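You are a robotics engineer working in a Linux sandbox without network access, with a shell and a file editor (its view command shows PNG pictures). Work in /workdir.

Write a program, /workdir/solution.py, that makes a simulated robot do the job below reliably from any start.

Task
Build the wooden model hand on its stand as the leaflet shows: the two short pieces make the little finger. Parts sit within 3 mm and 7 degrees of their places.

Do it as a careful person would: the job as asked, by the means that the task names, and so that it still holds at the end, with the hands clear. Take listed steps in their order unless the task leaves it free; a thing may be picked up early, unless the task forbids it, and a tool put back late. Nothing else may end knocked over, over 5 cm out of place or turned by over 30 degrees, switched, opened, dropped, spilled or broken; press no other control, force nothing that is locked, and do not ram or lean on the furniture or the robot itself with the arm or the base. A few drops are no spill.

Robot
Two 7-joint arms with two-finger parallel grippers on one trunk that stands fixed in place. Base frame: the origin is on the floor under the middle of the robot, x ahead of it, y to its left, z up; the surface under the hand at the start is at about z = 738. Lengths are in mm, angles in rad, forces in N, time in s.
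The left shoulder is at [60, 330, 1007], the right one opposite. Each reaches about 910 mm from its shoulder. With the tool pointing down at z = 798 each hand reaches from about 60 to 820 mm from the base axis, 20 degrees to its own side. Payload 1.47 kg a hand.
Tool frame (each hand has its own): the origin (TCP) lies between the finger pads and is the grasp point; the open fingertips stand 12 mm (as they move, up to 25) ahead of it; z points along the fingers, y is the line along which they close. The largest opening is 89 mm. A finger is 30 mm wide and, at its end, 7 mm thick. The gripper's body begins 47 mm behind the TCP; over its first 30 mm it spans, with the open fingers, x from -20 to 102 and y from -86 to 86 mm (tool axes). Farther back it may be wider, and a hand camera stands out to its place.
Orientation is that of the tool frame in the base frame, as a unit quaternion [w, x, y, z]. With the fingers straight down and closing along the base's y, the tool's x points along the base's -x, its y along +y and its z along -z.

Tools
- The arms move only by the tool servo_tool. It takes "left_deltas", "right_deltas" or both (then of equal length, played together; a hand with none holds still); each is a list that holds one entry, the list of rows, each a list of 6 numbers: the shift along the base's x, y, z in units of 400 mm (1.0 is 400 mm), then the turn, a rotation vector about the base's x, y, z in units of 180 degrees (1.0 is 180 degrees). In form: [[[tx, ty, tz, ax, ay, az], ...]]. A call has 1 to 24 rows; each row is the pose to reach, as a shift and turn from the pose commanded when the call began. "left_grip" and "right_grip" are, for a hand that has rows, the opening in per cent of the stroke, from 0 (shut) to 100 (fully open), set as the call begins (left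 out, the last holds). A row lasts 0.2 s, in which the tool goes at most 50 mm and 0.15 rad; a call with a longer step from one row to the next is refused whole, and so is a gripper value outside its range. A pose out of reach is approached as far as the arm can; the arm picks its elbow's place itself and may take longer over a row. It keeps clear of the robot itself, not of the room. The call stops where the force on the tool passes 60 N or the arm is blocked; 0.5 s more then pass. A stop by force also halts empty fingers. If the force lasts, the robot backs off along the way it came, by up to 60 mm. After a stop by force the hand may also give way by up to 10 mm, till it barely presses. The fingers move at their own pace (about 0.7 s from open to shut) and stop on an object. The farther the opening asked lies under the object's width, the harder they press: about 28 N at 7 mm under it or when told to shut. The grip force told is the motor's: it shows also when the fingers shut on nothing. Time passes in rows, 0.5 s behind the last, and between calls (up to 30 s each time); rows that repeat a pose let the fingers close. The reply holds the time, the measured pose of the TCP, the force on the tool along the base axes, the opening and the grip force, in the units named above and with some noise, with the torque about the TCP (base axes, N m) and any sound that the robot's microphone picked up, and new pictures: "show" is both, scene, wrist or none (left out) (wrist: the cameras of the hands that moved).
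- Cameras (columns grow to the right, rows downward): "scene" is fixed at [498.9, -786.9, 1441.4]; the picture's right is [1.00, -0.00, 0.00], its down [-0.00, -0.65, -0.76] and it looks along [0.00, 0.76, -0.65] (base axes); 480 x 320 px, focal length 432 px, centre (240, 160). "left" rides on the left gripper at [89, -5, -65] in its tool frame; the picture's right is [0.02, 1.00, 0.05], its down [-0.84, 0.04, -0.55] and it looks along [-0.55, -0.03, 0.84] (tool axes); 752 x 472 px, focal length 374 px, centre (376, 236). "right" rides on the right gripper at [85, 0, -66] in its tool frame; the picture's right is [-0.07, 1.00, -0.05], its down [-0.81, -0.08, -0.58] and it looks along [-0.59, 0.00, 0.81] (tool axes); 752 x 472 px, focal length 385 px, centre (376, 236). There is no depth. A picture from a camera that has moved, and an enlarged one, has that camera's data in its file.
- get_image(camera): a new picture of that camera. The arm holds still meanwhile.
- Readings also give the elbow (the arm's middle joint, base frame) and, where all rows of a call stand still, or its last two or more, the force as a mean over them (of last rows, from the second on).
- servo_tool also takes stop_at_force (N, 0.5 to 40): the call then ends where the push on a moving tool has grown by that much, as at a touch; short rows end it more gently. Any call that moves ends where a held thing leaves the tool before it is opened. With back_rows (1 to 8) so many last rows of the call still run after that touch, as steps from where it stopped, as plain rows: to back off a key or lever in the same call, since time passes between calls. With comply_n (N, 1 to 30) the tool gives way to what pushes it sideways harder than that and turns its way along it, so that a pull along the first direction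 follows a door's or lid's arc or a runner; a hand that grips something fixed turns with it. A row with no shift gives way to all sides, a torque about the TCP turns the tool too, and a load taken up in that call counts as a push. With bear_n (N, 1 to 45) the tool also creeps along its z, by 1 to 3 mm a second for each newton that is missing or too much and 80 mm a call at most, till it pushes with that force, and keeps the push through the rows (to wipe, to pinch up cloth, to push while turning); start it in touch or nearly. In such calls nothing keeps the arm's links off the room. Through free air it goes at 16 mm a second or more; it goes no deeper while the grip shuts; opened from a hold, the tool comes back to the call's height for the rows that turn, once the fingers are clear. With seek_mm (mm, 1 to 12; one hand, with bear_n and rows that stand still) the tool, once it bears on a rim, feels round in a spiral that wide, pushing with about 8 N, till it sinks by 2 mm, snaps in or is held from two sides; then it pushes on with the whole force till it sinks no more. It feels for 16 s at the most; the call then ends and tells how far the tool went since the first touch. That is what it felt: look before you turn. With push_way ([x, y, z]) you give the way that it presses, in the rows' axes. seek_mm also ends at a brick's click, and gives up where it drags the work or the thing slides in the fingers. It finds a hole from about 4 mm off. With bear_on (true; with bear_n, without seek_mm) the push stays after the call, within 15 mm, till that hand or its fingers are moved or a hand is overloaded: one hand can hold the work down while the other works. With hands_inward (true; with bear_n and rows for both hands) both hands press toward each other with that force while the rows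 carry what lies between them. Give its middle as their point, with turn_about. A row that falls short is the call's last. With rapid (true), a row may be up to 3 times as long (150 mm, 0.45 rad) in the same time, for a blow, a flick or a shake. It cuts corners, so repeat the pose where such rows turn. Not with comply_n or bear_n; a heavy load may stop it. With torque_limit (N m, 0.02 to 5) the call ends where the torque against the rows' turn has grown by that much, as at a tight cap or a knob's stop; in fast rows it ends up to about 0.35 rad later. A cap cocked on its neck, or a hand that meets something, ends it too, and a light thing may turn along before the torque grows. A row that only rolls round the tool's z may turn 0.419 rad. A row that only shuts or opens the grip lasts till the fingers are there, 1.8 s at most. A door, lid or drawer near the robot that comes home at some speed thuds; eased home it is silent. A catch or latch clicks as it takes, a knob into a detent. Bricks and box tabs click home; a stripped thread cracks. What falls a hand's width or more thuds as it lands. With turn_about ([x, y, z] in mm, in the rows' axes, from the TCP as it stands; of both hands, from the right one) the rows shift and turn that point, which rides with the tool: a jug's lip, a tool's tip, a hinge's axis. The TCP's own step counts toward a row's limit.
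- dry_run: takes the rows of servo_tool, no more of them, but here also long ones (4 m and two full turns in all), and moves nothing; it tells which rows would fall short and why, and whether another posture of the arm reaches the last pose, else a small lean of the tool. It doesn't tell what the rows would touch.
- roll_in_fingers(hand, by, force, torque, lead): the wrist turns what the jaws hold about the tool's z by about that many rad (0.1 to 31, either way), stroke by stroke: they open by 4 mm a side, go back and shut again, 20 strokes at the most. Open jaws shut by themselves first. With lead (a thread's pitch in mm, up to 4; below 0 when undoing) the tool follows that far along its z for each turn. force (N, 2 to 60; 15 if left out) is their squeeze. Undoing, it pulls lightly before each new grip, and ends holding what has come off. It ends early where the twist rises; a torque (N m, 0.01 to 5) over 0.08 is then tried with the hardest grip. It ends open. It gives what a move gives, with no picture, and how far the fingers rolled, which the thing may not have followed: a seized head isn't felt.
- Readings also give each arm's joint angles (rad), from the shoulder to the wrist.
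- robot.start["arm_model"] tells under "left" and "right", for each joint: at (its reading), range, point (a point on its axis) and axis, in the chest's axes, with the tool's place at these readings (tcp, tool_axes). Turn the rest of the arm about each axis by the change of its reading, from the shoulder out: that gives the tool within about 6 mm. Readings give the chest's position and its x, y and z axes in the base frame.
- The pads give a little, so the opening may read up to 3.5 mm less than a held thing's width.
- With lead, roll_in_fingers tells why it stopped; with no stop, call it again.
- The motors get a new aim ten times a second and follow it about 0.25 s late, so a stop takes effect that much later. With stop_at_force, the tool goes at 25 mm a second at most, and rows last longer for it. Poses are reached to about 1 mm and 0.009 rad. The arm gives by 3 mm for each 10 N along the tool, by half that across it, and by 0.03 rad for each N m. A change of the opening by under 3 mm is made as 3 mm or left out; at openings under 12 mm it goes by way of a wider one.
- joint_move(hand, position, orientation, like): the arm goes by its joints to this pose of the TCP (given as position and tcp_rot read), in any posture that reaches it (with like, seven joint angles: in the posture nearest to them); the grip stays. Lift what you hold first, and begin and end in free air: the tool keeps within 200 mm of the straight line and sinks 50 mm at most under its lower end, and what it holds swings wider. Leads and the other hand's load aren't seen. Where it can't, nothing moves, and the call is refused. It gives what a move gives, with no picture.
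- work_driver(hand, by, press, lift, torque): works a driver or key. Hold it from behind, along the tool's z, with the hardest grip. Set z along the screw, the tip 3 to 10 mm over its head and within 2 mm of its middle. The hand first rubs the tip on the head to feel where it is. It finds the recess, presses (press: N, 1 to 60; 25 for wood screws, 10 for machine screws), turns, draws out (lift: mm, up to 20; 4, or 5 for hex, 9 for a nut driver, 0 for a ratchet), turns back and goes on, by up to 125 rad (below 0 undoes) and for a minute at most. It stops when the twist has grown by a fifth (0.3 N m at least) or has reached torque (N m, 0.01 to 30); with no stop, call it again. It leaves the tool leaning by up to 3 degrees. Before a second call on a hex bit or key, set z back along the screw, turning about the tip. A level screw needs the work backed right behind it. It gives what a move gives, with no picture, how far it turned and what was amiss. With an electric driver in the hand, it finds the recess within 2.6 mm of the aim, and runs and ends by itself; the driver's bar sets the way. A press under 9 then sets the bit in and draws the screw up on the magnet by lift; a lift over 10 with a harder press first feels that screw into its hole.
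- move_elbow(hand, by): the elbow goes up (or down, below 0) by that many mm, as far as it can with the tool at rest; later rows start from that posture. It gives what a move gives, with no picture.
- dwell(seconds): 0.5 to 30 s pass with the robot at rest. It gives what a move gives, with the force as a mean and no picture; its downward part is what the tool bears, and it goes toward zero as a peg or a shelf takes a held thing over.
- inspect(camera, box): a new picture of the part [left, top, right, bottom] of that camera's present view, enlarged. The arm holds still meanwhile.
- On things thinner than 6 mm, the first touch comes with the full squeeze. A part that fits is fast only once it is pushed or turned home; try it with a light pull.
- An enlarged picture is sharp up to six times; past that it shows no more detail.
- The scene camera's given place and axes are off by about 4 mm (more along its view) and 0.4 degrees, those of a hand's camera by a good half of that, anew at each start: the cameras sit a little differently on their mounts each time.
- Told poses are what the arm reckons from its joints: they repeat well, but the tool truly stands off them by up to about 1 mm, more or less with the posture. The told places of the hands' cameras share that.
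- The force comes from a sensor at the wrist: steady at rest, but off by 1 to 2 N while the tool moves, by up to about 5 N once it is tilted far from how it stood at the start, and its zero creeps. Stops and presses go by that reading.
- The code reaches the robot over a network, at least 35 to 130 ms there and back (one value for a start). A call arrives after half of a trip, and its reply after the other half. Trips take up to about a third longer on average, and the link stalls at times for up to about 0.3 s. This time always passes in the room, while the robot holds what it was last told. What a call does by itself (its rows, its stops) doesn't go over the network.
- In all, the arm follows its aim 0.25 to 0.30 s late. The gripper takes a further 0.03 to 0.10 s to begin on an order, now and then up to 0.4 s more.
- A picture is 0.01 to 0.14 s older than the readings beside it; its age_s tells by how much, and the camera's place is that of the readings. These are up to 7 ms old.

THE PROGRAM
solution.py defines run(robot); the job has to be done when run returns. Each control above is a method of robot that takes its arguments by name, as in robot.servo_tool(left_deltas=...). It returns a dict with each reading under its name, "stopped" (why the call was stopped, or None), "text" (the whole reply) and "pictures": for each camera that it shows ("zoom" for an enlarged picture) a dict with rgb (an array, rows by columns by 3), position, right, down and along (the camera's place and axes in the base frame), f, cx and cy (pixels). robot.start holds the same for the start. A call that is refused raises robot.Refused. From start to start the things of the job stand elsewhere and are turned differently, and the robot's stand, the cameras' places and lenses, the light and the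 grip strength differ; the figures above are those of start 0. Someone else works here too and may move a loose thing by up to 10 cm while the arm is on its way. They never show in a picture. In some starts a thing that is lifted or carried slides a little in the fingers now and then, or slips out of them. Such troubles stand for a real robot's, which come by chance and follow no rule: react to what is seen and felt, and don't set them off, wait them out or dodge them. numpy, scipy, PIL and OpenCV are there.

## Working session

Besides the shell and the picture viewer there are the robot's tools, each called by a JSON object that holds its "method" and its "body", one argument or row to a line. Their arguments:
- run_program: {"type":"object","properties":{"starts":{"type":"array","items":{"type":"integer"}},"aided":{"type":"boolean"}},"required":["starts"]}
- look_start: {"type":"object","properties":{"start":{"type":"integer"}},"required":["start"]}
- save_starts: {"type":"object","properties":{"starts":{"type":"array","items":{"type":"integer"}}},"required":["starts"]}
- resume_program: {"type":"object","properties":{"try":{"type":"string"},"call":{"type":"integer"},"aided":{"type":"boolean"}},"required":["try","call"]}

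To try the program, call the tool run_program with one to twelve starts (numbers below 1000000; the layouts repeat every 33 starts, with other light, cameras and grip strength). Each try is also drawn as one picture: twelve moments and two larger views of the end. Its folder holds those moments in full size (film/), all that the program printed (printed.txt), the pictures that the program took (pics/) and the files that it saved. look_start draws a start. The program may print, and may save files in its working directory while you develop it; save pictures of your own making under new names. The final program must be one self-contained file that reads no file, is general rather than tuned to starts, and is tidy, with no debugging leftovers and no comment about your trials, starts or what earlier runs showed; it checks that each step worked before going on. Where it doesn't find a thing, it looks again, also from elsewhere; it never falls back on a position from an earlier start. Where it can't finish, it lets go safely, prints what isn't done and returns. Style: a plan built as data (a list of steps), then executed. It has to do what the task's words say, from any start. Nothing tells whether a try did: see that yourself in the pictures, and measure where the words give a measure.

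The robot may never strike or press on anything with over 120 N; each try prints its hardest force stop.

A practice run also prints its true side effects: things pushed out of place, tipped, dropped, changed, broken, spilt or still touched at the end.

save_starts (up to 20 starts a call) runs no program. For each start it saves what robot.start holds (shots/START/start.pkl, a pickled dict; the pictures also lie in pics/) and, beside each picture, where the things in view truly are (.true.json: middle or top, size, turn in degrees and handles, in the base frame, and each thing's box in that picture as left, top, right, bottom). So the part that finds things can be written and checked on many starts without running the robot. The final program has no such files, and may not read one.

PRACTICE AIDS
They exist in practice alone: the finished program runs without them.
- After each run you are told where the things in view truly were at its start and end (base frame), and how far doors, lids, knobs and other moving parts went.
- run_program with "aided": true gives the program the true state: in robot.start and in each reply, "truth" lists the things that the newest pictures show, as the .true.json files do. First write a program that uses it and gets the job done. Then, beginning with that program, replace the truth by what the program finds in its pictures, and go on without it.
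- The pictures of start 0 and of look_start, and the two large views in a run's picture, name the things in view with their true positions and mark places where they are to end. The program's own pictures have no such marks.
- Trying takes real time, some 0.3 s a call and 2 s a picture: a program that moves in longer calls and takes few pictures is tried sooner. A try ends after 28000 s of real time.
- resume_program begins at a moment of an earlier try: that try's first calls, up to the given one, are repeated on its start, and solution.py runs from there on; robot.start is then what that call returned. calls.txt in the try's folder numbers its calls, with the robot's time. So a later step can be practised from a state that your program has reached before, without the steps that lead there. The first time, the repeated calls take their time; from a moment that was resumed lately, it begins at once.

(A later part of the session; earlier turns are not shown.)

```bash
cd /workdir && cat src/a_geometry.py src/b_shapes.py src/d_arms.py
```

```text
"""Builds the wooden model hand on its stand.

The parts are found by fitting their outlines to pictures from several sides.
Grasps and paths are searched with a model of the arms and of what stands on
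the table. Lengths are in mm, angles in rad; a pose is a 4 x 4 matrix.
"""
import contextlib
import functools
import itertools
from collections import Counter, namedtuple

import cv2
import numpy as np
from scipy import ndimage
from scipy.sparse.csgraph import dijkstra
from scipy.spatial import ConvexHull
from scipy.spatial.transform import Rotation

# ---------------------------------------------------------------- geometry

X, Y, Z = np.eye(3)


def first(candidates):
    """The first candidate that is not empty, or None."""
    return next(filter(None, candidates), None)


def unit(v):
    return v / np.maximum(np.linalg.norm(v, axis=-1, keepdims=True), 1e-9)


def shift(v):
    pose = np.eye(4)
    pose[:3, 3] = v
    return pose


def turn(rotvec):
    pose = np.eye(4)
    pose[:3, :3] = cv2.Rodrigues(np.array(rotvec, float))[0]
    return pose


def inverse(pose):
    return np.linalg.inv(pose)


def carry(pose, points):
    return np.asarray(points, float) @ pose[:3, :3].T + pose[:3, 3]


def nudged(pose, move, rotvec=(0, 0, 0), about=None):
    """The pose turned about a point (its origin by default) and moved, in base axes."""
    about = pose[:3, 3] if about is None else about
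    return shift(about + move) @ turn(rotvec) @ shift(-about) @ pose


def between(a, b):
    """The shift and the rotation vector that lead from pose a to pose b."""
    return b[:3, 3] - a[:3, 3], Rotation.from_matrix(b[:3, :3] @ a[:3, :3].T).as_rotvec()


def distance(a, b):
    return float(np.linalg.norm(b[:3, 3] - a[:3, 3]))


def angle(u, v):
    return float(np.arccos(np.clip(unit(u) @ unit(v), -1, 1)))


def heading(v):
    return float(np.arctan2(v[1], v[0]))


def corners(low, high):
    return np.array(list(itertools.product(*zip(low, high))), float)


def lattice(low, high, step):
    axes = [np.arange(np.floor(a / step), np.ceil(b / step) + 1) * step for a, b in zip(low, high)]
    return np.stack(np.meshgrid(*axes, indexing="ij"), -1).reshape(-1, len(axes))


# ------------------------------------------------------ shapes of the parts
# Every part is a union of convex solids, at the kit's nominal size, with its
# origin in the middle of its underside. The true size is measured as a factor.

Solid = namedtuple("Solid", "points look")


def loft(sections, power=2.0, count=40):
    """Points of oval sections, each given as (half width, half depth, height)."""
    a = np.linspace(0, 2 * np.pi, count, endpoint=False)
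    c, s = (np.sign(v) * np.abs(v) ** (2 / power) for v in (np.cos(a), np.sin(a)))
    return np.vstack([np.c_[w * c, d * s, np.full(count, z)] for w, d, z in sections])


def turned(profile, place=np.eye(4), look="wood"):
    return Solid(carry(place, loft([(r, r, z) for r, z in profile])), look)


PEG_LENGTH = 11.5
TENON_LENGTH = 16.0


def peg(place):
    return turned([(2.9, 0), (2.9, 10.2), (1.7, PEG_LENGTH)], place, "peg")


def ball(r):
    return turned([(r - 2.35, 0), (r - 1.05, 2), (r - 0.45, 4.2), (r - 1.2, 8)])


def joint(r, length):
    body = [(r - 0.3, 8), (r, 9.2), (0.94 * r, length - 1.2), (0.82 * r, length)]
    return [ball(r), turned(body), peg(shift(length * Z))]


def fingertip(r, waist, length):
    lower = [(r - 0.3, 8), (r, 9.2), (0.945 * r, waist - 1), (0.87 * r, waist)]
    ring = [(0.9 * r, waist), (0.875 * r, waist + 2), (0.825 * r, waist + 5)]
    upper = [(0.885 * r, waist + 5), (0.92 * r, waist + 6), (0.82 * r, length - 0.34 * r),
             (0.68 * r, length - 0.11 * r), (0.4 * r, length)]
    return [ball(r), turned(lower), turned(ring), turned(upper)]


SEATS = {
    "wrist": shift([0, 0, 46.2]),
    "thumb": shift([-50, 0, 36.6]) @ turn(-np.radians(35) * Y),
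    "index": shift([-33, 0, 78.5]),
    "middle": shift([-11, 0, 83.5]),
    "ring": shift([11, 0, 79.5]),
    "little": shift([32.5, 0, 73.5]),
    "long joint": shift([0, 0, 35.4]),
    "short joint": shift([0, 0, 23.5]),
}
FINGERS = ("index", "middle", "ring", "little")


def palm():
    body = [(21.1, 12.6, 0), (23.8, 14.9, 2), (32.7, 16.7, 18), (40, 16, 36),
            (43.7, 13.5, 60), (42.8, 11.6, 70), (40.5, 9.3, 72)]
    root = [(7.1, -30), (12.6, -18), (11.8, -1.5), (10.7, 0)]
    knuckle = [(10.3, -12), (9.5, -0.9), (8.2, 0)]
    solids = [Solid(loft(body, 3.4), "wood"), turned(root, SEATS["thumb"]), peg(SEATS["thumb"])]
    for finger in FINGERS:
        solids += [turned(knuckle, SEATS[finger]), peg(SEATS[finger])]
    return solids


def stand():
    tenon = np.vstack([corners([-11.15, -5.1, 46], [11.15, 5.1, 61.3]),
                       corners([-9.9, -4, 46], [9.9, 4, 62.2])])
    return [turned([(52.5, 0), (55, 2.5), (55, 12.8), (53.9, 15.1)], look="dark"),
            turned([(24.4, 16), (20.8, 34.9), (17, 37)]),
            turned([(16, 37), (19, 42), (18.2, 44.6), (17.4, 46.2)]),
            Solid(tenon, "tenon")]


SHAPES = {
    "stand": stand(),
    "palm": palm(),
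    "thumb": fingertip(11.5, 28.5, 56),
    "long joint": joint(9.3, 35.4),
    "short joint": joint(8.1, 23.5),
    "long tip": fingertip(8.6, 24.8, 49.1),
    "short tip": fingertip(7.5, 18.5, 36.2),
}
HEIGHT = {kind: max(s.points[:, 2].max() for s in solids) for kind, solids in SHAPES.items()}
RADIUS = {kind: max(s.points[:, 1].max() for s in solids) for kind, solids in SHAPES.items()}


def sampled(solids, step=2.5):
    """Points on a shape's skin, and a few in its wood and in the air around it."""
    points = np.vstack([solid.points for solid in solids])
    grid = lattice(points.min(0) - 9, points.max(0) + 9, step)
    height, normal = np.full(len(grid), np.inf), np.zeros_like(grid)
    wooden = np.zeros(len(grid), bool)
    for solid in solids:
        faces = ConvexHull(solid.points).equations
        near = np.flatnonzero(np.all((grid > solid.points.min(0) - 9)
                                     & (grid < solid.points.max(0) + 9), 1))
        over = np.float32(grid[near]) @ np.float32(faces[:, :3].T) + np.float32(faces[:, 3])
        closer = over.max(1) < height[near]
        height[near[closer]] = over.max(1)[closer]
        normal[near[closer]] = faces[over.argmax(1)[closer], :3]
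        wooden[near[closer]] = solid.look != "dark"
    shell = np.abs(height) < 0.5 * step
    some = np.random.default_rng(0).permutation
    return (grid[shell] - height[shell, None] * normal[shell],
            some(grid[wooden & (height < -1)])[:150],
            some(grid[wooden & (height > 4) & (height < 9)])[:200])


SKIN, INSIDE, AROUND = (dict(zip(SHAPES, clouds)) for clouds in zip(*map(sampled, SHAPES.values())))
AROUND["stand"] = AROUND["stand"][AROUND["stand"][:, 2] < 36]  # the palm may be on it
BOX = {kind: np.array([[skin.min(0), skin.max(0)]]) for kind, skin in SKIN.items()}
PIECES = ("thumb", "long joint", "short joint", "long tip", "short tip")


class Part:
    """A part of the kit where it is believed to be, with the pieces that are built onto it."""

    def __init__(self, kind, pose, built=()):
        self.kind = kind
        self.pose = pose
        self.built = list(built)
        self.support = self.evidence = self.merit = 0.0

    @property
    def upright(self):
        return self.pose[2, 2] > 0.7

    def copy(self):
        return Part(self.kind, self.pose, self.built)

    def members(self):
        return [(self.kind, np.eye(4))] + [(step.kind, step.seat) for step in self.built]

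    def solids(self, scale):
        """Its solids in the base frame, without the pegs that pieces cover."""
        taken = np.array([carry(step.seat, 7 * Z) for step in self.built]).reshape(-1, 3)
        solids = [(carry(seat, points), look) for kind, seat in self.members() for points, look in SHAPES[kind]]
        return [Solid(carry(self.pose, scale * points), look) for points, look in solids
                if look != "peg" or np.all(np.linalg.norm(taken - points.mean(0), axis=1) > 2)]

    def points(self, clouds, scale):
        return np.vstack([carry(self.pose, scale * carry(seat, clouds[kind]))
                          for kind, seat in self.members()])

    def middle(self, scale):
        return carry(self.pose, HEIGHT[self.kind] * scale / 2 * Z)

    def seat(self, step, scale):
        """The pose in which the step's part sits on this one."""
        return self.pose @ shift((scale - 1) * step.seat[:3, 3]) @ step.seat


# ---------------------------------------------------------------- the plan

Step = namedtuple("Step", "name kind seat")

PLAN = [
    Step("palm", "palm", SEATS["wrist"]),
    Step("thumb", "thumb", SEATS["thumb"]),
    Step("index finger's joint", "long joint", SEATS["index"]),
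    Step("middle finger's joint", "long joint", SEATS["middle"]),
    Step("ring finger's joint", "long joint", SEATS["ring"]),
    Step("little finger's joint", "short joint", SEATS["little"]),
    Step("index finger's tip", "long tip", SEATS["index"] @ SEATS["long joint"]),
    Step("middle finger's tip", "long tip", SEATS["middle"] @ SEATS["long joint"]),
    Step("ring finger's tip", "long tip", SEATS["ring"] @ SEATS["long joint"]),
    Step("little finger's tip", "short tip", SEATS["little"] @ SEATS["short joint"]),
]


# ----------------------------------------------------- shape of the gripper

def finger_reach(opening):
    """How far the fingertips stand ahead of the TCP."""
    return np.sqrt(55.0 ** 2 - (opening / 2 - 8.7) ** 2) - 30.0


def finger_boxes(opening):
    """Pads, ribs and links of both fingers as (low, high) corners in the tool frame."""
    y, tip = opening / 2, finger_reach(opening)
    one = np.array([
        [[-15.5, y, tip - 40], [15.5, y + 7, tip]],
        [[-8, y + 2, tip - 50], [8, y + 14, tip - 9]],
        [[-15, min(y + 4, 20), -50], [15, y + 17, tip - 40]],
        [[-7, y + 14, -50], [7, y + 30, tip - 45]],
    ])
    other = one.copy()
    other[:, :, 1] = -one[:, ::-1, 1]
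    return np.stack([one, other], 1).reshape(-1, 2, 3)


BODY_BOXES = np.array([
    [[-22, -52, -85], [22, 52, -47]],
    [[-37, -52, -160], [37, 52, -85]],
    [[-58, -18, -122], [-32, 18, -84]],
    [[70, -21, -104], [114, 21, -60]],
    [[30, -15, -135], [95, 15, -90]],
    [[-45, -45, -260], [45, 45, -160]],
], float)


@functools.lru_cache
def hand_boxes(opening):
    wide = opening / 2 + 42
    return np.vstack([finger_boxes(opening), [[[-10, -wide, -88], [10, wide, -42]]], BODY_BOXES])


# -------------------------------------------------------------------- arms

STROKE = 88.7
EASY_POSTURE = np.array([0, 0, 0, 1.7, 0, 1.3, 0])
SKEW = np.cross(np.eye(3)[:, None], -np.eye(3))

# A grip's tool pose is given in the frame of the part.
Grip = namedtuple("Grip", "cost tool width")


class Setback(Exception):
    """A step did not go as planned; it may be tried anew."""


class Link:
    """The robot's controls and its latest readings."""

    def __init__(self, robot):
        self.robot = robot
        self.readings = robot.start

    def call(self, control, **arguments):
        try:
            reply = getattr(self.robot, control)(**arguments)
        except self.robot.Refused as refusal:
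            raise Setback(f"{control} was refused: {refusal}") from None
        if "left_position" in reply:
            self.readings = reply
        return reply


class Arm:
    """One arm: its readings, its kinematics and its plain moves."""

    def __init__(self, link, name):
        self.link, self.name = link, name
        start = link.robot.start
        model = start["arm_model"][name]
        chest = np.array(start["chest position"], float)
        self.zero = np.array(model["at"])
        self.limits = np.array(model["range"]) + [0.12, -0.12]
        self.limits[3] = [0.72, 2.75]
        self.points = np.array(model["point"]) + chest
        self.axes = unit(np.array(model["axis"], float))
        self.skews = np.einsum("ji,ikl->jkl", self.axes, SKEW)
        self.tool = shift(model["tcp"] + chest)
        self.tool[:3, :3] = Rotation.from_matrix(np.array(model["tool_axes"]).T).as_matrix()
        self.shoulder = self.points[0]
        self.side = np.sign(self.shoulder[1])
        self.mount = inverse(self.pose) @ camera_pose(start["pictures"][name])
        self.held = None
        self.grip = None
        self.shunned, self.trail = [], []

    @property
    def pose(self):
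        w, x, y, z = self.link.readings[f"{self.name}_tcp_rot"]
        pose = shift(self.link.readings[f"{self.name}_position"])
        pose[:3, :3] = Rotation.from_quat([x, y, z, w]).as_matrix()
        return pose

    @property
    def joints(self):
        return np.array(self.link.readings[f"{self.name}_joint angles"], float)

    @property
    def opening(self):
        return self.link.readings[f"{self.name}_opening"]

    def frames(self, joints):
        """The tool's pose, and a point and the axis of each joint."""
        a = (joints - self.zero)[:, None, None]
        turns = np.eye(3) + np.sin(a) * self.skews + (1 - np.cos(a)) * (self.skews @ self.skews)
        chain = np.tile(np.eye(4), (7, 1, 1))
        chain[:, :3, :3] = turns
        chain[:, :3, 3] = self.points - np.einsum("jkl,jl->jk", turns, self.points)
        for j in range(1, 7):
            chain[j] = chain[j - 1] @ chain[j]
        points = np.einsum("jkl,jl->jk", chain[:, :3, :3], self.points) + chain[:, :3, 3]
        return chain[6] @ self.tool, points, np.einsum("jkl,jl->jk", chain[:, :3, :3], self.axes)

    def skeleton(self, joints):
        """Points along the middle of the links, from the shoulder to the flange."""
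        tool, points, _ = self.frames(joints)
        knots = [points[0], points[3], points[4], carry(tool, -250 * Z), carry(tool, -200 * Z)]
        return np.vstack([np.linspace(a, b, n) for a, b, n in zip(knots, knots[1:], (6, 8, 3, 2))])

    def hulls(self):
        """Convex solids that enclose the arm as it stands, each with a margin."""
        hand = [(carry(self.pose, corners(*box)), 1.0 if i < 2 else 3.0)
                for i, box in enumerate(hand_boxes(self.opening))]
        bones = self.skeleton(self.joints)
        return hand + [(bones[i:i + 2], 62.0) for i in range(len(bones) - 1)]

    def strain(self, tools):
        """A quick cost of one or many poses, from how far the arm stretches and the wrist rolls."""
        x, z, tcp = (tools[..., :3, column] for column in (0, 2, 3))
        out = tcp - 247 * z - self.shoulder
        across = unit(out - np.sum(out * z, -1, keepdims=True) * z)
        stretch = np.linalg.norm(out - 76 * across, axis=-1)
        roll = np.arccos(np.clip(np.sum(unit(across + 0.5 * Z) * x, -1), -1, 1))
        return np.where(stretch > 640, np.inf, (np.maximum(stretch - 540, 0) / 70) ** 2 + 0.15 * roll ** 2)

    def slope(self, joints, goal):
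        """How the tool's pose changes with the joints, and how far it is from the goal."""
        tool, points, axes = self.frames(joints)
        move, rotvec = between(tool, goal)
        return np.vstack([np.cross(axes, tool[:3, 3] - points).T / 300, axes.T]), np.r_[move / 300, rotvec]

    def posture(self, goal):
        """Joint angles for this pose with the elbow up, or None."""
        hand = carry(goal, [[0, 0, 20], [100, 0, -80], [0, 0, -200]]) - self.shoulder
        if np.isinf(self.strain(goal)) or np.hypot(*hand.T[:2]).min() < 150:
            return None
        rest = EASY_POSTURE.copy()
        rest[0] = self.axes[0, 2] * heading(carry(goal, -247 * Z) - self.shoulder)
        joints = rest.copy()
        weights = np.array([0.3, 0, 0.6, 0, 0.15, 0, 0])
        for count in range(40):
            slope, error = self.slope(joints, goal)
            if count > 10 and np.abs(error).max() < 3e-4:
                joints[6] = (joints[6] + np.pi) % (2 * np.pi) - np.pi
                inside = np.all((joints > self.limits[:, 0]) & (joints < self.limits[:, 1]))
                nimble = np.linalg.svd(slope, compute_uv=False)[-1] > 0.04
                shunned = any(np.abs(joints - other).max() < 0.4 for other in self.shunned)
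                return joints if inside and nimble and not shunned else None
            solver = np.linalg.solve(slope @ slope.T + 1e-4 * np.eye(6), slope).T
            ease = weights * (rest - joints) * (count < 10)
            step = solver @ (error - slope @ ease) + ease
            joints += step * min(1, 0.6 / max(np.abs(step).max(), 1e-9))
            joints[3] = max(joints[3], 0.55)
        return None

    def withdrawn(self, joints, height, pull):
        """The nearest posture that has the TCP at least this high, and so much nearer to the trunk."""
        goal = self.frames(joints)[0]
        goal[:3, 3] = [*goal[:2, 3] - pull * unit(goal[:2, 3]), max(goal[2, 3], height)]
        for _ in range(6):
            slope, error = self.slope(joints, goal)
            step = slope.T @ np.linalg.solve(slope @ slope.T + 0.003 * np.eye(6), error)
            joints = np.clip(joints + 0.8 * step, *self.limits.T)
        return joints

    def aimed(self, eye, target, roll=0.0):
        """The tool's pose that has the camera look from the eye at the target."""
        along = unit(target - eye)
        right = unit(np.cross(along, Z + 0.5 * X))
        pose = shift(eye)
        pose[:3, :3] = np.array([right, np.cross(along, right), along]).T
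        return pose @ turn(roll * Z) @ inverse(self.mount)

    def lookouts(self, eye, target):
        away = unit((eye - self.shoulder) * [1, 1, 0])
        return (self.aimed(eye + out * away, target, roll) for out in (0, 40, -40, 90, -100) for roll in (0, 0.8, -0.8))

    def hold(self, part, width):
        self.held, self.grip = part, Grip(0, inverse(part.pose) @ self.pose, width)

    def moved(self, reply):
        """Carries the held part's pose along, and notices if it is gone."""
        if self.held:
            self.held.pose = self.pose @ inverse(self.grip.tool)
            if self.opening < 1.2:
                part, self.held = self.held, None
                raise Setback(f"the {part.kind} is no longer in the fingers")
        return reply["stopped"]

    def servo(self, rows, **options):
        rows = [[float(v) for v in np.r_[move / 400, rotvec / np.pi]] for move, rotvec in rows]
        return self.moved(self.link.call("servo_tool", **{f"{self.name}_deltas": [rows]}, **options))

    def slide(self, goal, pace=20.0, force=None):
        """Goes straight to the goal, by pace mm a row; returns why it stopped, if it did."""
        move, rotvec = between(self.pose, goal)
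        if np.linalg.norm(rotvec) < 0.009:
            rotvec = np.zeros(3)
        count = int(np.clip(np.ceil(max(np.linalg.norm(move) / pace,
                                        np.linalg.norm(rotvec) / 0.1)), 1, 23))
        shares = [*np.arange(1, count + 1) / count, 1.0]
        options = {"stop_at_force": force} if force else {}
        return self.servo([(move * s, rotvec * s) for s in shares], **options)

    def set_opening(self, width):
        percent = float(np.clip(100 * width / STROKE, 0, 100))
        self.servo([(np.zeros(3), np.zeros(3))] * 3, **{f"{self.name}_grip": percent})

    def swing(self, joints, halvings=2):
        """Goes by the joints to this posture, in shorter legs if the robot refuses a long one."""
        goal = self.frames(joints)[0]
        x, y, z, w = Rotation.from_matrix(goal[:3, :3]).as_quat().tolist()
        self.trail = [*self.trail[-5:], self.joints, joints]
        try:
            reply = self.link.call("joint_move", hand=self.name, position=goal[:3, 3].tolist(),
                                   orientation=[w, x, y, z], like=joints.tolist())
        except Setback:
            if not halvings:
                raise
            self.swing((self.joints + joints) / 2, halvings - 1)
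            self.swing(joints, halvings - 1)
            return
        stopped = self.moved(reply)
        if distance(self.pose, goal) > 10:
            raise Setback(f"the {self.name} arm fell short: {stopped}")
```

```bash
cd /workdir && cat src/f_planning.py dev/trace.py dev/sum.py dev/fn.sh dev/ed.py; ls; ls runs 2>/dev/null | tail -12
```

```text
# ------------------------------------------------ grips, reaches and routes

HAND_MARGINS = np.array([0, 0, 0, 0, 2, 2, 2, 2, 6, 6, 8, 8, 10, 10, 10])
ARM_RADIUS = 70.0
AMPLE = 16.0
SPARE = 11.0
BACK_OFF = 80.0
LIFT = 80.0
LEVERS = np.array([600, 600, 450, 450, 280, 280, 110])

# A reach is the tool's pose at a place and three postures: those from which the loaded
# hand and the empty hand get there, and that at the place itself.
Place = namedtuple("Place", "cost pose up")
Reach = namedtuple("Reach", "cost place tool loaded empty there")
Move = namedtuple("Move", "cost part arm grip take give")


def padded(points, radius):
    return np.c_[points, np.full(len(points), radius)]


class Room:
    """What an arm has to keep clear of: the table, and points with a radius each."""

    def __init__(self, table, clouds):
        cloud = np.float32(np.vstack(clouds))
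        self.table, self.points, self.radii = table, cloud[:, :3].T.copy(), cloud[:, 3].copy()
        self.coarse = cloud[np.unique(np.int64(cloud[:, :3] // 12) @ [1, 1000, 1000000], return_index=True)[1]].T

    def gap(self, pose, groups):
        """The least distance, up to AMPLE, from groups of boxes with margins that ride on a pose."""
        local = np.float32(pose[:3, :3].T) @ (self.points - np.float32(pose[:3, 3:]))
        least = AMPLE
        for boxes, margins in groups:
            lowest = pose[2, 3] + (boxes * pose[2, :3]).min(1).sum(1)
            low, high = np.float32(boxes).transpose(1, 0, 2)[..., None]
            outside = np.maximum(low.min(0) - local, local - high.max(0)).max(0)
            near = outside < self.radii + AMPLE + np.max(margins)
            over = np.maximum(low - local[:, near], local[:, near] - high)
            gaps = np.linalg.norm(np.maximum(over, 0), axis=1) + np.minimum(over.max(1), 0)
            gaps = (gaps - self.radii[near]).min(1, initial=np.inf)
            least = min(least, np.min(np.minimum(gaps, lowest - self.table) - margins))
        return least

    def hand_gap(self, tool, opening):
        boxes = hand_boxes(opening)
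        return self.gap(tool, [(boxes[:4], HAND_MARGINS[:4]), (boxes[4:], HAND_MARGINS[4:])])

    def arm_gap(self, arm, joints):
        bones = np.float32(arm.skeleton(joints)[3:])
        gaps = np.linalg.norm(self.coarse[:3] - bones[..., None], axis=1) - self.coarse[3]
        return gaps.min(initial=bones[:, 2].min() - self.table) - ARM_RADIUS

    def postures(self, arm, tools):
        """The postures for those of the poses that are in reach and in free air."""
        for tool in tools:
            joints = arm.posture(tool) if self.hand_gap(tool, 40) >= AMPLE else None
            if joints is not None and self.arm_gap(arm, joints) >= AMPLE:
                yield joints

    def reach(self, arm, grip, place, least):
        """How the arm gets to a part at this place and away again with at least this gap, or None."""
        tool = place.pose @ grip.tool
        backed = [tool @ shift(-d * Z) for d in np.linspace(0, BACK_OFF, 4)]
        lifted = [nudged(tool, d * place.up) for d in np.linspace(0, LIFT, 4)]
        gap = AMPLE
        for poses, opening in ((backed, grip.width + SPARE), (lifted, grip.width - 1.2)):
            for pose in poses:
                gap = min(gap, self.hand_gap(pose, opening))
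                if gap < least:
                    return None
        postures = []
        for pose in (lifted[-1], backed[-1], tool):
            postures.append(arm.posture(pose))
            if postures[-1] is None or self.arm_gap(arm, postures[-1]) < 5:
                return None
        if np.ptp(postures, axis=0)[:6].max() > 0.8:
            return None
        return Reach(place.cost + arm.strain(tool) + max(0, 3 / gap - 0.4), place, tool, *postures)

    def best_reach(self, arm, grip, options, least, bound=np.inf):
        """The cheapest reach to one of the places that costs less than the bound, or None."""
        best, costs = None, rough_costs(arm, grip, options)
        for index in np.argsort(costs):
            if costs[index] >= bound:
                break
            reach = self.reach(arm, grip, options[index], max(least, 3 / (bound - costs[index] + 0.4)))
            if reach:
                best, bound = reach, reach.cost - 0.1
        return best

    def clearance(self, arm, joints, load):
        """The least gap of arm, hand and load, which is a box in the frame of the held part."""
        tool = arm.frames(joints)[0]
        gap = min(self.hand_gap(tool, arm.opening), self.arm_gap(arm, joints))
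        return min(gap, self.gap(tool @ inverse(arm.grip.tool), [(load, 0)])) if arm.held else gap

    def route(self, arm, goal, load, least):
        """Postures that lead to the goal by joint moves with at least this gap, or None."""
        start = arm.joints
        ends = [(end, self.clearance(arm, end, load)) for end in (start, goal)]
        stops = [start, goal]

        def clear(joints):
            needed = min(there - 1.5 + 0.08 * np.linalg.norm((joints - end) * LEVERS) for end, there in ends)
            return self.clearance(arm, joints, load) >= min(needed, least)

        @functools.lru_cache
        def free(a, b):
            way = np.linspace(stops[a], stops[b], int(np.linalg.norm((stops[b] - stops[a]) * LEVERS) / 20) + 3)
            tcp = np.array([arm.frames(joints)[0][:3, 3] for joints in np.linspace(way[0], way[-1], 7)])
            bulge = np.linalg.norm(tcp - np.linspace(tcp[0], tcp[-1], 7), axis=1).max()
            sunk = tcp[[0, -1], 2].min() - tcp[:, 2].min()
            return bulge < 170 and sunk < 35 and all(map(clear, np.random.default_rng(0).permutation(way)))

        if free(0, 1):
            return [goal]
        stops += filter(clear, (arm.withdrawn(joints, self.table + height, pull) for joints in np.linspace(start, goal, 4)
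                                for height in (120, 200, 290, 400) for pull in (0, 110, 220)))
        stops += filter(clear, arm.trail)
        spaced = np.array(stops) * LEVERS
        lengths = np.linalg.norm(spaced[:, None] - spaced, axis=2) + 150
        while True:
            path, before = [1], dijkstra(lengths, indices=0, return_predecessors=True)[1]
            if before[1] < 0:
                return None
            while path[0]:
                path.insert(0, before[path[0]])
            blocked = next((leg for leg in zip(path, path[1:]) if not free(*leg)), None)
            if not blocked:
                return [stops[index] for index in path[1:]]
            lengths[blocked] = lengths[blocked[::-1]] = np.inf


def pinches(width, low, high):
    """Grips on an upright stem that touch it between two heights."""
    tip = finger_reach(width)
    pad = lattice([-15, 0, -38], [15, 0, 0], 1) + tip * Z
    usual = itertools.product(np.radians([-20, 0, 20, 40, 60, 75, 90]), (4.5, 8, 11.5, 15, 18.5, 22))
    awkward = itertools.product(np.radians([-110, -90, -75, -60, -40, 110, 120]), (4.5,))
    for pitch, overhang in (*usual, *awkward):
        tool = turn(-pitch * Y) @ turn(np.pi * X)
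        across, _, heights = carry(tool, pad).T
        contact = across.max() - overhang if pitch > -0.5 else across.min() + overhang
        line = np.abs(across - contact) < 0.6
        tool = shift([-contact, 0, low - heights[line].min()]) @ tool
        length = min(np.ptp(heights[line]), high - low)
        x, _, z = carry(inverse(tool), (low + length / 2) * Z)
        inset = min(15 - abs(x), tip - z + 4)
        if length > 5:
            weakness = (max(0, 20 - length) / 9) ** 2 + (max(0, 13 - inset) / 7) ** 2
            yield Grip(0.5 * pitch ** 2 + weakness, tool, width)


@functools.lru_cache
def grips_on(kind, scale):
    if kind in PIECES:
        top = HEIGHT[kind] - (PEG_LENGTH if "joint" in kind else 2) - 1
        return [grip for share in (0.38, 0.27, 0.58)
                for grip in pinches(*scale * np.array([2 * RADIUS[kind], share * HEIGHT[kind], top]))]
    peg_foot = shift(scale * SEATS["middle"][:3, 3])
    grips = [Grip(cost, spin @ tool, width) for cost, tool, width in pinches(*scale * np.array([32, 37, 60]))
             for spin in spins(2)]
    grips += [Grip(cost + 3, peg_foot @ spin @ tool, width)
              for cost, tool, width in pinches(*scale * np.array([5.8, 2.5, 10.2])) for spin in spins(12)]
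    itself = Room(-np.inf, [padded(scale * SKIN[kind], 0)])
    return [grip for grip in grips if itself.hand_gap(grip.tool, grip.width + SPARE) > 1.2]


def places(kind, pose, preference=0.0):
    """The poses that a part cannot be told apart in; the pose itself is preferred by so much."""
    axis = pose[:3, 2]
    if kind in PIECES and abs(axis[2]) < 0.7:
        return [Place(abs(lean), pose @ turn(heading(pose[2]) * Z) @ spin, unit(Z + lean * axis))
                for spin in spins(2) for lean in (0, 0.5, -0.5)]
    return [Place(preference * (1 - spin[0, 0]), pose @ spin, axis if axis[2] > 0.7 else Z)
            for spin in spins(24 if kind in PIECES else 1)]


def rough_costs(arm, grip, options):
    return arm.strain(np.array([place.pose for place in options]) @ grip.tool) + [place.cost for place in options]


class Access:
    """How each hand, with each grip, gets to a part at one of some places; worked out as needed."""

    def __init__(self, rooms, part, grips, options, least):
        self.rooms, self.part, self.options, self.least = rooms, part, options, least
        self.holds = list(itertools.product(rooms, grips))
        self.costs = np.array([grip.cost / 2 + rough_costs(arm, grip, options).min() + 0.25 for arm, grip in self.holds])
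        self.reaches = {}

    def work_out(self, index):
        arm, grip = self.holds[index]
        reach = self.reaches[index] = self.rooms[arm].best_reach(arm, grip, self.options, self.least)
        self.costs[index] = grip.cost / 2 + reach.cost if reach else np.inf

    def move_to(self, goal):
        """About the cheapest way for one hand to bring the part from here to the goal, or None."""
        while True:
            costs = self.costs + goal.costs
            index = costs.argmin()
            if np.isinf(costs[index]):
                return None
            if index in self.reaches and index in goal.reaches:
                return Move(costs[index], self.part, *self.holds[index], self.reaches[index], goal.reaches[index])
            (goal if index in self.reaches else self).work_out(index)

    def possible(self):
        return bool(self.move_to(self))


# ---- dev tracing (not part of the final program)
import pickle as _pk, time as _tm, traceback as _tb
np.set_printoptions(precision=2, suppress=True, linewidth=200)
_run, _fit, _B, _REC, _TRUE, _N = run, fit, [], [], {}, [0]
def _wrap(cls, name, after=None, before=None):
    f = getattr(cls, name)
    def g(self, *a, **k):
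        if before: before(self, *a, **k)
        r = f(self, *a, **k)
        if after: after(self, r, *a, **k)
        return r
    setattr(cls, name, g)
def _p(*a): print(f"[{_N[0]} t{_B[0].link.readings['time']:.0f} c{_tm.process_time():.0f}]", *a, flush=True)
def _called(self, r, control, **k):
    _N[0] += 1
    if r.get('stopped'): _p('  STOP', control, k.get('stop_at_force'), r['stopped'])
    if k.get('seek_mm'): _p('  SEEK', [l for l in r['text'].split('\n') if ':' not in l[:25]])
    for l in r['text'].split('\n'):
        if 'sound' in l or 'heard' in l: _p('  SOUND', l)
_wrap(Link, 'call', _called)
_call = Link.call
def _call2(self, control, **k):
    try: return _call(self, control, **k)
    except Setback as e:
        _p('  REFUSED', e, *([k['hand'], self.readings[k['hand'] + '_position'], self.readings[k['hand'] + '_joint angles'], np.array(k['position']), np.array(k['like'])] if control == 'joint_move' else [])); raise
Link.call = _call2
_wrap(Bench, '__init__', lambda s, r, *a: _B.append(s))
def _viewed(s, v, camera, picture, point=None):
    v.n = _N[0]; v.gain = s.optics.gains[camera].copy()
_wrap(Bench, 'view', _viewed)
def _pack(v): return dict(camera=v.camera, n=v.n, told=v.told, f=v.f, middle=v.middle, jpg=cv2.imencode('.png' if _N[0] < 0 else '.jpg', v.rgb, [1, 98, 7, 0x111111])[1], hidden=cv2.imencode('.png', v.hidden)[1], gain=v.gain, doubt=v.doubt)
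_SEENV = {}
def fit(parts, views, spread=UPRIGHT, reaches=(6, 4, 2.5, 1.5, 1), around=(), calibrate=()):
    import sys
    if not views: return _p('  NO VIEWS')
    who = sys._getframe(1).f_code.co_name
    if who == 'fitted': who = 'sight' if reaches[0] == 7 else 'sits'
    pp = lambda ps: [(p.kind, p.pose.copy(), [s.name for s in p.built], p.support) for p in ps]
    before = pp(parts); op = views[0].optics; o0 = (op.scale, {k: v.copy() for k, v in op.trim.items()})
    _fit(parts, views, spread, reaches, around, calibrate)
    for v in views:
        if v.n not in _SEENV: _SEENV[v.n] = _pack(v)
    if who == 'match' and reaches[0] == 7: return
    _REC.append(dict(n=_N[0], who=who, before=before, after=pp(parts), around=pp([p for p in around if p not in parts]), views=[v.n for v in views], slack=[v.slack for v in views], spread=spread, reaches=reaches, calibrate=calibrate, optics=o0))
    if who == 'match': return parts[0].support > .45 and _p('  near', ''.join(v.camera[0] for v in views), parts[0].kind, parts[0].middle(op.scale).round(), parts[0].upright, '%.2f' % parts[0].support)
    if who == 'find_tenon' or who == 'identify' and reaches[0] < 8 and parts[0].support < .6: return
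    if who == 'sight' and spread[0] is not STEADY: who = 'slid'
    if who == 'slid' and parts[0].support < .55: return
    _p(' ', who, ''.join(v.camera[0] for v in views), *[f"{p.kind} {p.support:.2f} e{p.evidence:.0f} d{between(b[1], p.pose)[0].round(1)} r{np.degrees(between(b[1], p.pose)[1]).round(1)}" for p, b in zip(parts, before)], *([round(op.scale, 3), op.trim['scene'] * [1, 1, 1, 1e3, 1e3, 1e3]] if calibrate == ['scene'] else []))
def _state(s):
    pp = lambda p: p and (p.kind, p.pose.copy(), [t.name for t in p.built], p.support)
    return dict(n=_N[0], who='state', readings={k: v for k, v in s.link.readings.items() if k != 'pictures'}, table=s.table, clutter=np.float32(s.clutter), fixtures=s.fixtures, spots=s.spots, stand=pp(s.stand), hand=pp(s.hand), loose=[pp(p) for p in s.loose],
                parks={a.name: j for a, j in s.parks.items()}, optics=(s.scale, {k: v.copy() for k, v in s.optics.trim.items()}), held={a.name: (pp(a.held), tuple(a.grip)) for a in s.arms.values() if a.held})
_wrap(Bench, 'tour', lambda s, r: _REC.append(dict(n=_N[0], who='tour', views=[v.n for v in r])) or [_SEENV.setdefault(v.n, _pack(v)) for v in r])
_wrap(Bench, 'watch', lambda s, r, arm, *a: _p('  watch', arm.name, r, arm.pose[:3, 3].round()))
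_wrap(Bench, 'find_loose', lambda s, r, sv, w: _p('SURVEY table %.1f' % s.table, *[f"\n     {p.kind} {p.middle(s.scale).round()} up {p.pose[2,2]:.1f} yaw {np.degrees(heading(p.pose[:, 0])):.0f} m{p.merit:.2f} s{p.support:.2f}" for p in s.parts()]))
def _gr(t): return f"tcp{t[:3,3].round(1)} z{t[:3,2].round(2)}"
_wrap(Builder, 'choose', lambda s, m, step: _p('CHOOSE', step.name, m.arm.name, m.part.pose[:3, 3].round(), f"cost {m.grip.cost:.1f}+{m.take.cost:.1f}+{m.give.cost:.1f}", _gr(m.grip.tool), 'to', m.give.tool[:3, 3].round()), lambda s, step: _REC.append(_state(s)))
_wrap(Builder, 'deliver', None, lambda s, arm, step: _REC.append(_state(s)))
_wrap(Builder, 'put', None, lambda s, arm, reach, step=None: _p(' PUT', step and step.name, f"open {arm.opening - arm.grip.width:.1f} cost {reach.cost:.1f}", _gr(reach.tool), 'x', reach.tool[:3, 0].round(1)))
_wrap(Builder, 'press_home', lambda s, r, arm, goal, up, pin: _p('  home', np.array(misfit(arm.held.pose, goal, up)), s.link.readings[arm.name + '_ft_force']), lambda s, arm, goal, up, pin: _p('  above', np.array(misfit(arm.held.pose, goal, up)), s.link.readings[arm.name + '_ft_force']))
def run(robot):
    try:
        _run(robot)
    except Exception:
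        print('CRASH', _tb.format_exc())
    _p('END')
    start = {**robot.start, 'pictures': {n: {**p, 'rgb': np.zeros(p['rgb'].shape[:2] + (0,))} for n, p in robot.start['pictures'].items()}}
    _pk.dump((start, _REC, _SEENV), open('rec.pkl', 'wb'))
    print('\n' * 3000)
# sum.py RUN : one short report per try of that run number
import sys,glob,re,shutil,numpy as np
for d in sorted(sum((glob.glob(f'/workdir/runs/{int(a):03d}_*') for a in sys.argv[1:]),[])):
    shutil.rmtree(d+'/pics',ignore_errors=True)
    L=[l.rstrip() for l in open(d+'/printed.txt') if l.strip()]
    def sup(who,i=0):
        seen={}
        for l in L:
            if f'   {who} ' in l:
                v=re.findall(r' (\d\.\d\d) e-?\d+ d\[',l); n=int(l[1:].split()[0])
                if len(v)>i: seen[n]=max(seen.get(n,0),float(v[i]))
        n=min(seen,key=seen.get,default=0); return f'{seen.get(n,0):.2f}@{n}'
    sv=[float(m) for l in L for m in re.findall(r' m(\d\.\d\d) s',l) if 'stand' not in l and 'palm' not in l]
    print('==',d.split('/')[-1],L[-1],L[-2][:60],'| surveys',sum('SURVEY' in l for l in L),'merit',min(sv,default=0),'id',sup('identify'),'pick',sup('pick'),'held',sup('sight'),'base',sup('sight',1),'sits',sup('sits'),'rests',sum('PUT None' in l for l in L),'watch',sum(' watch ' in l for l in L))
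    ev=[l for l in L[:-2] if not l.startswith(('[','     ')) or re.search('STOP|SEEK|SOUND|REFUSED',l)]
    for l in ev[:9]: print('    ',re.sub('the force on the tool changed.*','force',re.sub('SEEK.*','SEEK',l))[:130])
    if len(ev)>9: print('     ...',len(ev),ev[-1][:200])
s () 
{ 
    grep -v '^$' runs/$1/printed.txt | awk -v a=$2 -v b=$3 '{n=substr($1,2)+0; if(substr($1,1,1)=="[") c=n; if(c>=a&&c<=b) print}' | grep -v identify | cut -c1-175
}
def sub(p,*pairs):
    import glob
    p=glob.glob('/workdir/src/'+p+'_*.py')[0] if len(p)==1 else p; s=open(p).read()
    for a,b in pairs:
        if isinstance(a,tuple): i=s.index(a[0]); s=s[:i]+b+s[s.index(a[1],i) if a[1] else len(s):]
        else: assert s.count(a)==1,(p,a,s.count(a)); s=s.replace(a,b)
    open(p,'w').write(s)
dev
mk.sh
pics
runs
shots
solution.py
src
src_v1
src_v2
start0
017_start6
017_start7
017_start8
018_start7
019_start199
019_start201
019_start205
019_start210
019_start216
019_start218
019_start219
019_start222
```

```bash
cd /workdir && source dev/fn.sh; grep -n "SEEK" runs/019_*/printed.txt | cut -c1-400; python3 dev/sum.py 19
```

```text
runs/019_start199/printed.txt:82:[200 t307 c115]   SEEK ["left joints allow a turn about the tool's z of: [3.142, -3.491]", 'the left tool went since the first touch: [-0.2, 0.4, -11.2]', 'stopped in row 2 (left hand): it sank and bears again, or is held from two sides; the commanded pose is now the measured one']
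runs/019_start199/printed.txt:175:[423 t577 c160]   SEEK ["right joints allow a turn about the tool's z of: [2.094, -4.712]", 'the right tool went since the first touch: [1.8, -0.6, -0.7]']
runs/019_start205/printed.txt:47:[149 t246 c57]   SEEK ["left joints allow a turn about the tool's z of: [3.316, -3.665]", 'the left tool went since the first touch: [-1.1, 0.4, -10.4]', 'stopped in row 2 (left hand): it sank and bears again, or is held from two sides; the commanded pose is now the measured one']
runs/019_start222/printed.txt:59:[150 t268 c106]   SEEK ["left joints allow a turn about the tool's z of: [3.491, -3.491]", 'the left tool went since the first touch: [-3.5, 1.0, -10.4]', 'stopped in row 2 (left hand): it sank and bears again, or is held from two sides; the commanded pose is now the measured one']
== 019_start199 [433 t595 c161] END The hand is built. | surveys 1 merit 1.16 id 0.85@125 pick 0.83@186 held 0.34@408 base 0.79@228 sits 0.79@299 rests 1 watch 7
     [86 t188 c105]   STOP servo_tool 3 stopped in row 4 (left hand): force
     [96 t196 c106]   STOP servo_tool 3 stopped in row 2 (left hand): force
     [105 t201 c106]   STOP servo_tool 3 stopped in row 4 (left hand): force
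     [114 t205 c106]   STOP servo_tool 3 stopped in row 3 (left hand): force
     [199 t304 c115]   STOP servo_tool 9 stopped in row 7 (left hand): force
     [200 t307 c115]   STOP servo_tool None stopped in row 2 (left hand): it sank and bears again, or is held from two sides; the comma
     [200 t307 c115]   SEEK
     [422 t559 c160]   STOP servo_tool 9 stopped in row 8 (right hand): force
     [423 t577 c160]   SEEK
== 019_start201 [472 t702 c158] END Not done: ring finger's tip, little finger's tip | surveys 2 merit 0.88 id 0.84@83 pick 0.77@234 held 0.73@242 base 0.73@247 sits 0.12@392 rests 0 watch 1
     [118 t208 c65]   REFUSED joint_move was refused: it found no way there; nothing moved left [703.9, 15.9, 863.1] [0.374, 0.641, 0.0
     ring finger's tip: no grip on the long tip is in reach
     ring finger's tip: the stand is not in sight
     ring finger's tip: the stand is not in sight
     ring finger's tip: no grip on the long tip is in reach
     ring finger's tip: the stand is not in sight
     ring finger's tip: the stand is not in sight
== 019_start205 [370 t507 c93] END The hand is built. | surveys 1 merit 1.27 id 0.85@100 pick 0.74@103 held 0.61@356 base 0.79@84 sits 0.81@122 rests 0 watch 1
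     [148 t242 c57]   STOP servo_tool 9 stopped in row 7 (left hand): force
     [149 t246 c57]   STOP servo_tool None stopped in row 2 (left hand): it sank and bears again, or is held from two sides; the comman
     [149 t246 c57]   SEEK
== 019_start210 [263 t372 c75] END Not done: middle finger's tip, ring finger's tip, little fin | surveys 1 merit 1.23 id 0.86@235 pick 0.80@238 held 0.73@220 base 0.66@181 sits 0.83@107 rests 0 watch 2
     middle finger's tip: the left arm has no free way
     middle finger's tip: the left arm has no free way
     middle finger's tip: the left arm has no free way
     middle finger's tip: the left arm has no free way
     the left arm has no free way
== 019_start216 [380 t551 c170] END The hand is built. | surveys 1 merit 1.22 id 0.81@66 pick 0.82@69 held 0.45@356 base 0.82@251 sits 0.78@372 rests 0 watch 4
== 019_start218 [486 t713 c175] END Not done: middle finger's tip, ring finger's tip, little fin | surveys 3 merit 0.98 id 0.74@126 pick 0.52@129 held 0.51@140 base 0.67@145 sits 0.04@373 rests 0 watch 5
     [295 t417 c117]   STOP servo_tool None stopped in row 9 (left hand): the held thing left the tool; the commanded pose is now the m
     middle finger's tip: the long tip is no longer in the fingers
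     middle finger's tip: the stand is not in sight
     middle finger's tip: the stand is not in sight
     [388 t558 c146]   STOP joint_move None stopped (left hand): the held thing left the tool; the commanded pose is now the measured o
     [388 t558 c146]   SOUND heard: thud
     middle finger's tip: the long tip is no longer in the fingers
     middle finger's tip: the stand is not in sight
     [459 t671 c170]   STOP servo_tool None stopped in row 9 (left hand): the held thing left the tool; the commanded pose is now the m
     ... 11 middle finger's tip: the stand is not in sight
== 019_start219 [357 t453 c89] END The hand is built. | surveys 1 merit 1.22 id 0.89@60 pick 0.70@63 held 0.66@127 base 0.84@196 sits 0.86@317 rests 0 watch 3
== 019_start222 [483 t710 c205] END The hand is built. | surveys 2 merit 1.16 id 0.56@207 pick 0.50@101 held 0.39@147 base 0.39@117 sits 0.02@155 rests 0 watch 10
     [149 t260 c106]   STOP servo_tool 9 stopped in row 11 (left hand): force
     [150 t268 c106]   STOP servo_tool None stopped in row 2 (left hand): it sank and bears again, or is held from two sides; the comma
     [150 t268 c106]   SEEK
     thumb: the thumb is not on its seat
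```

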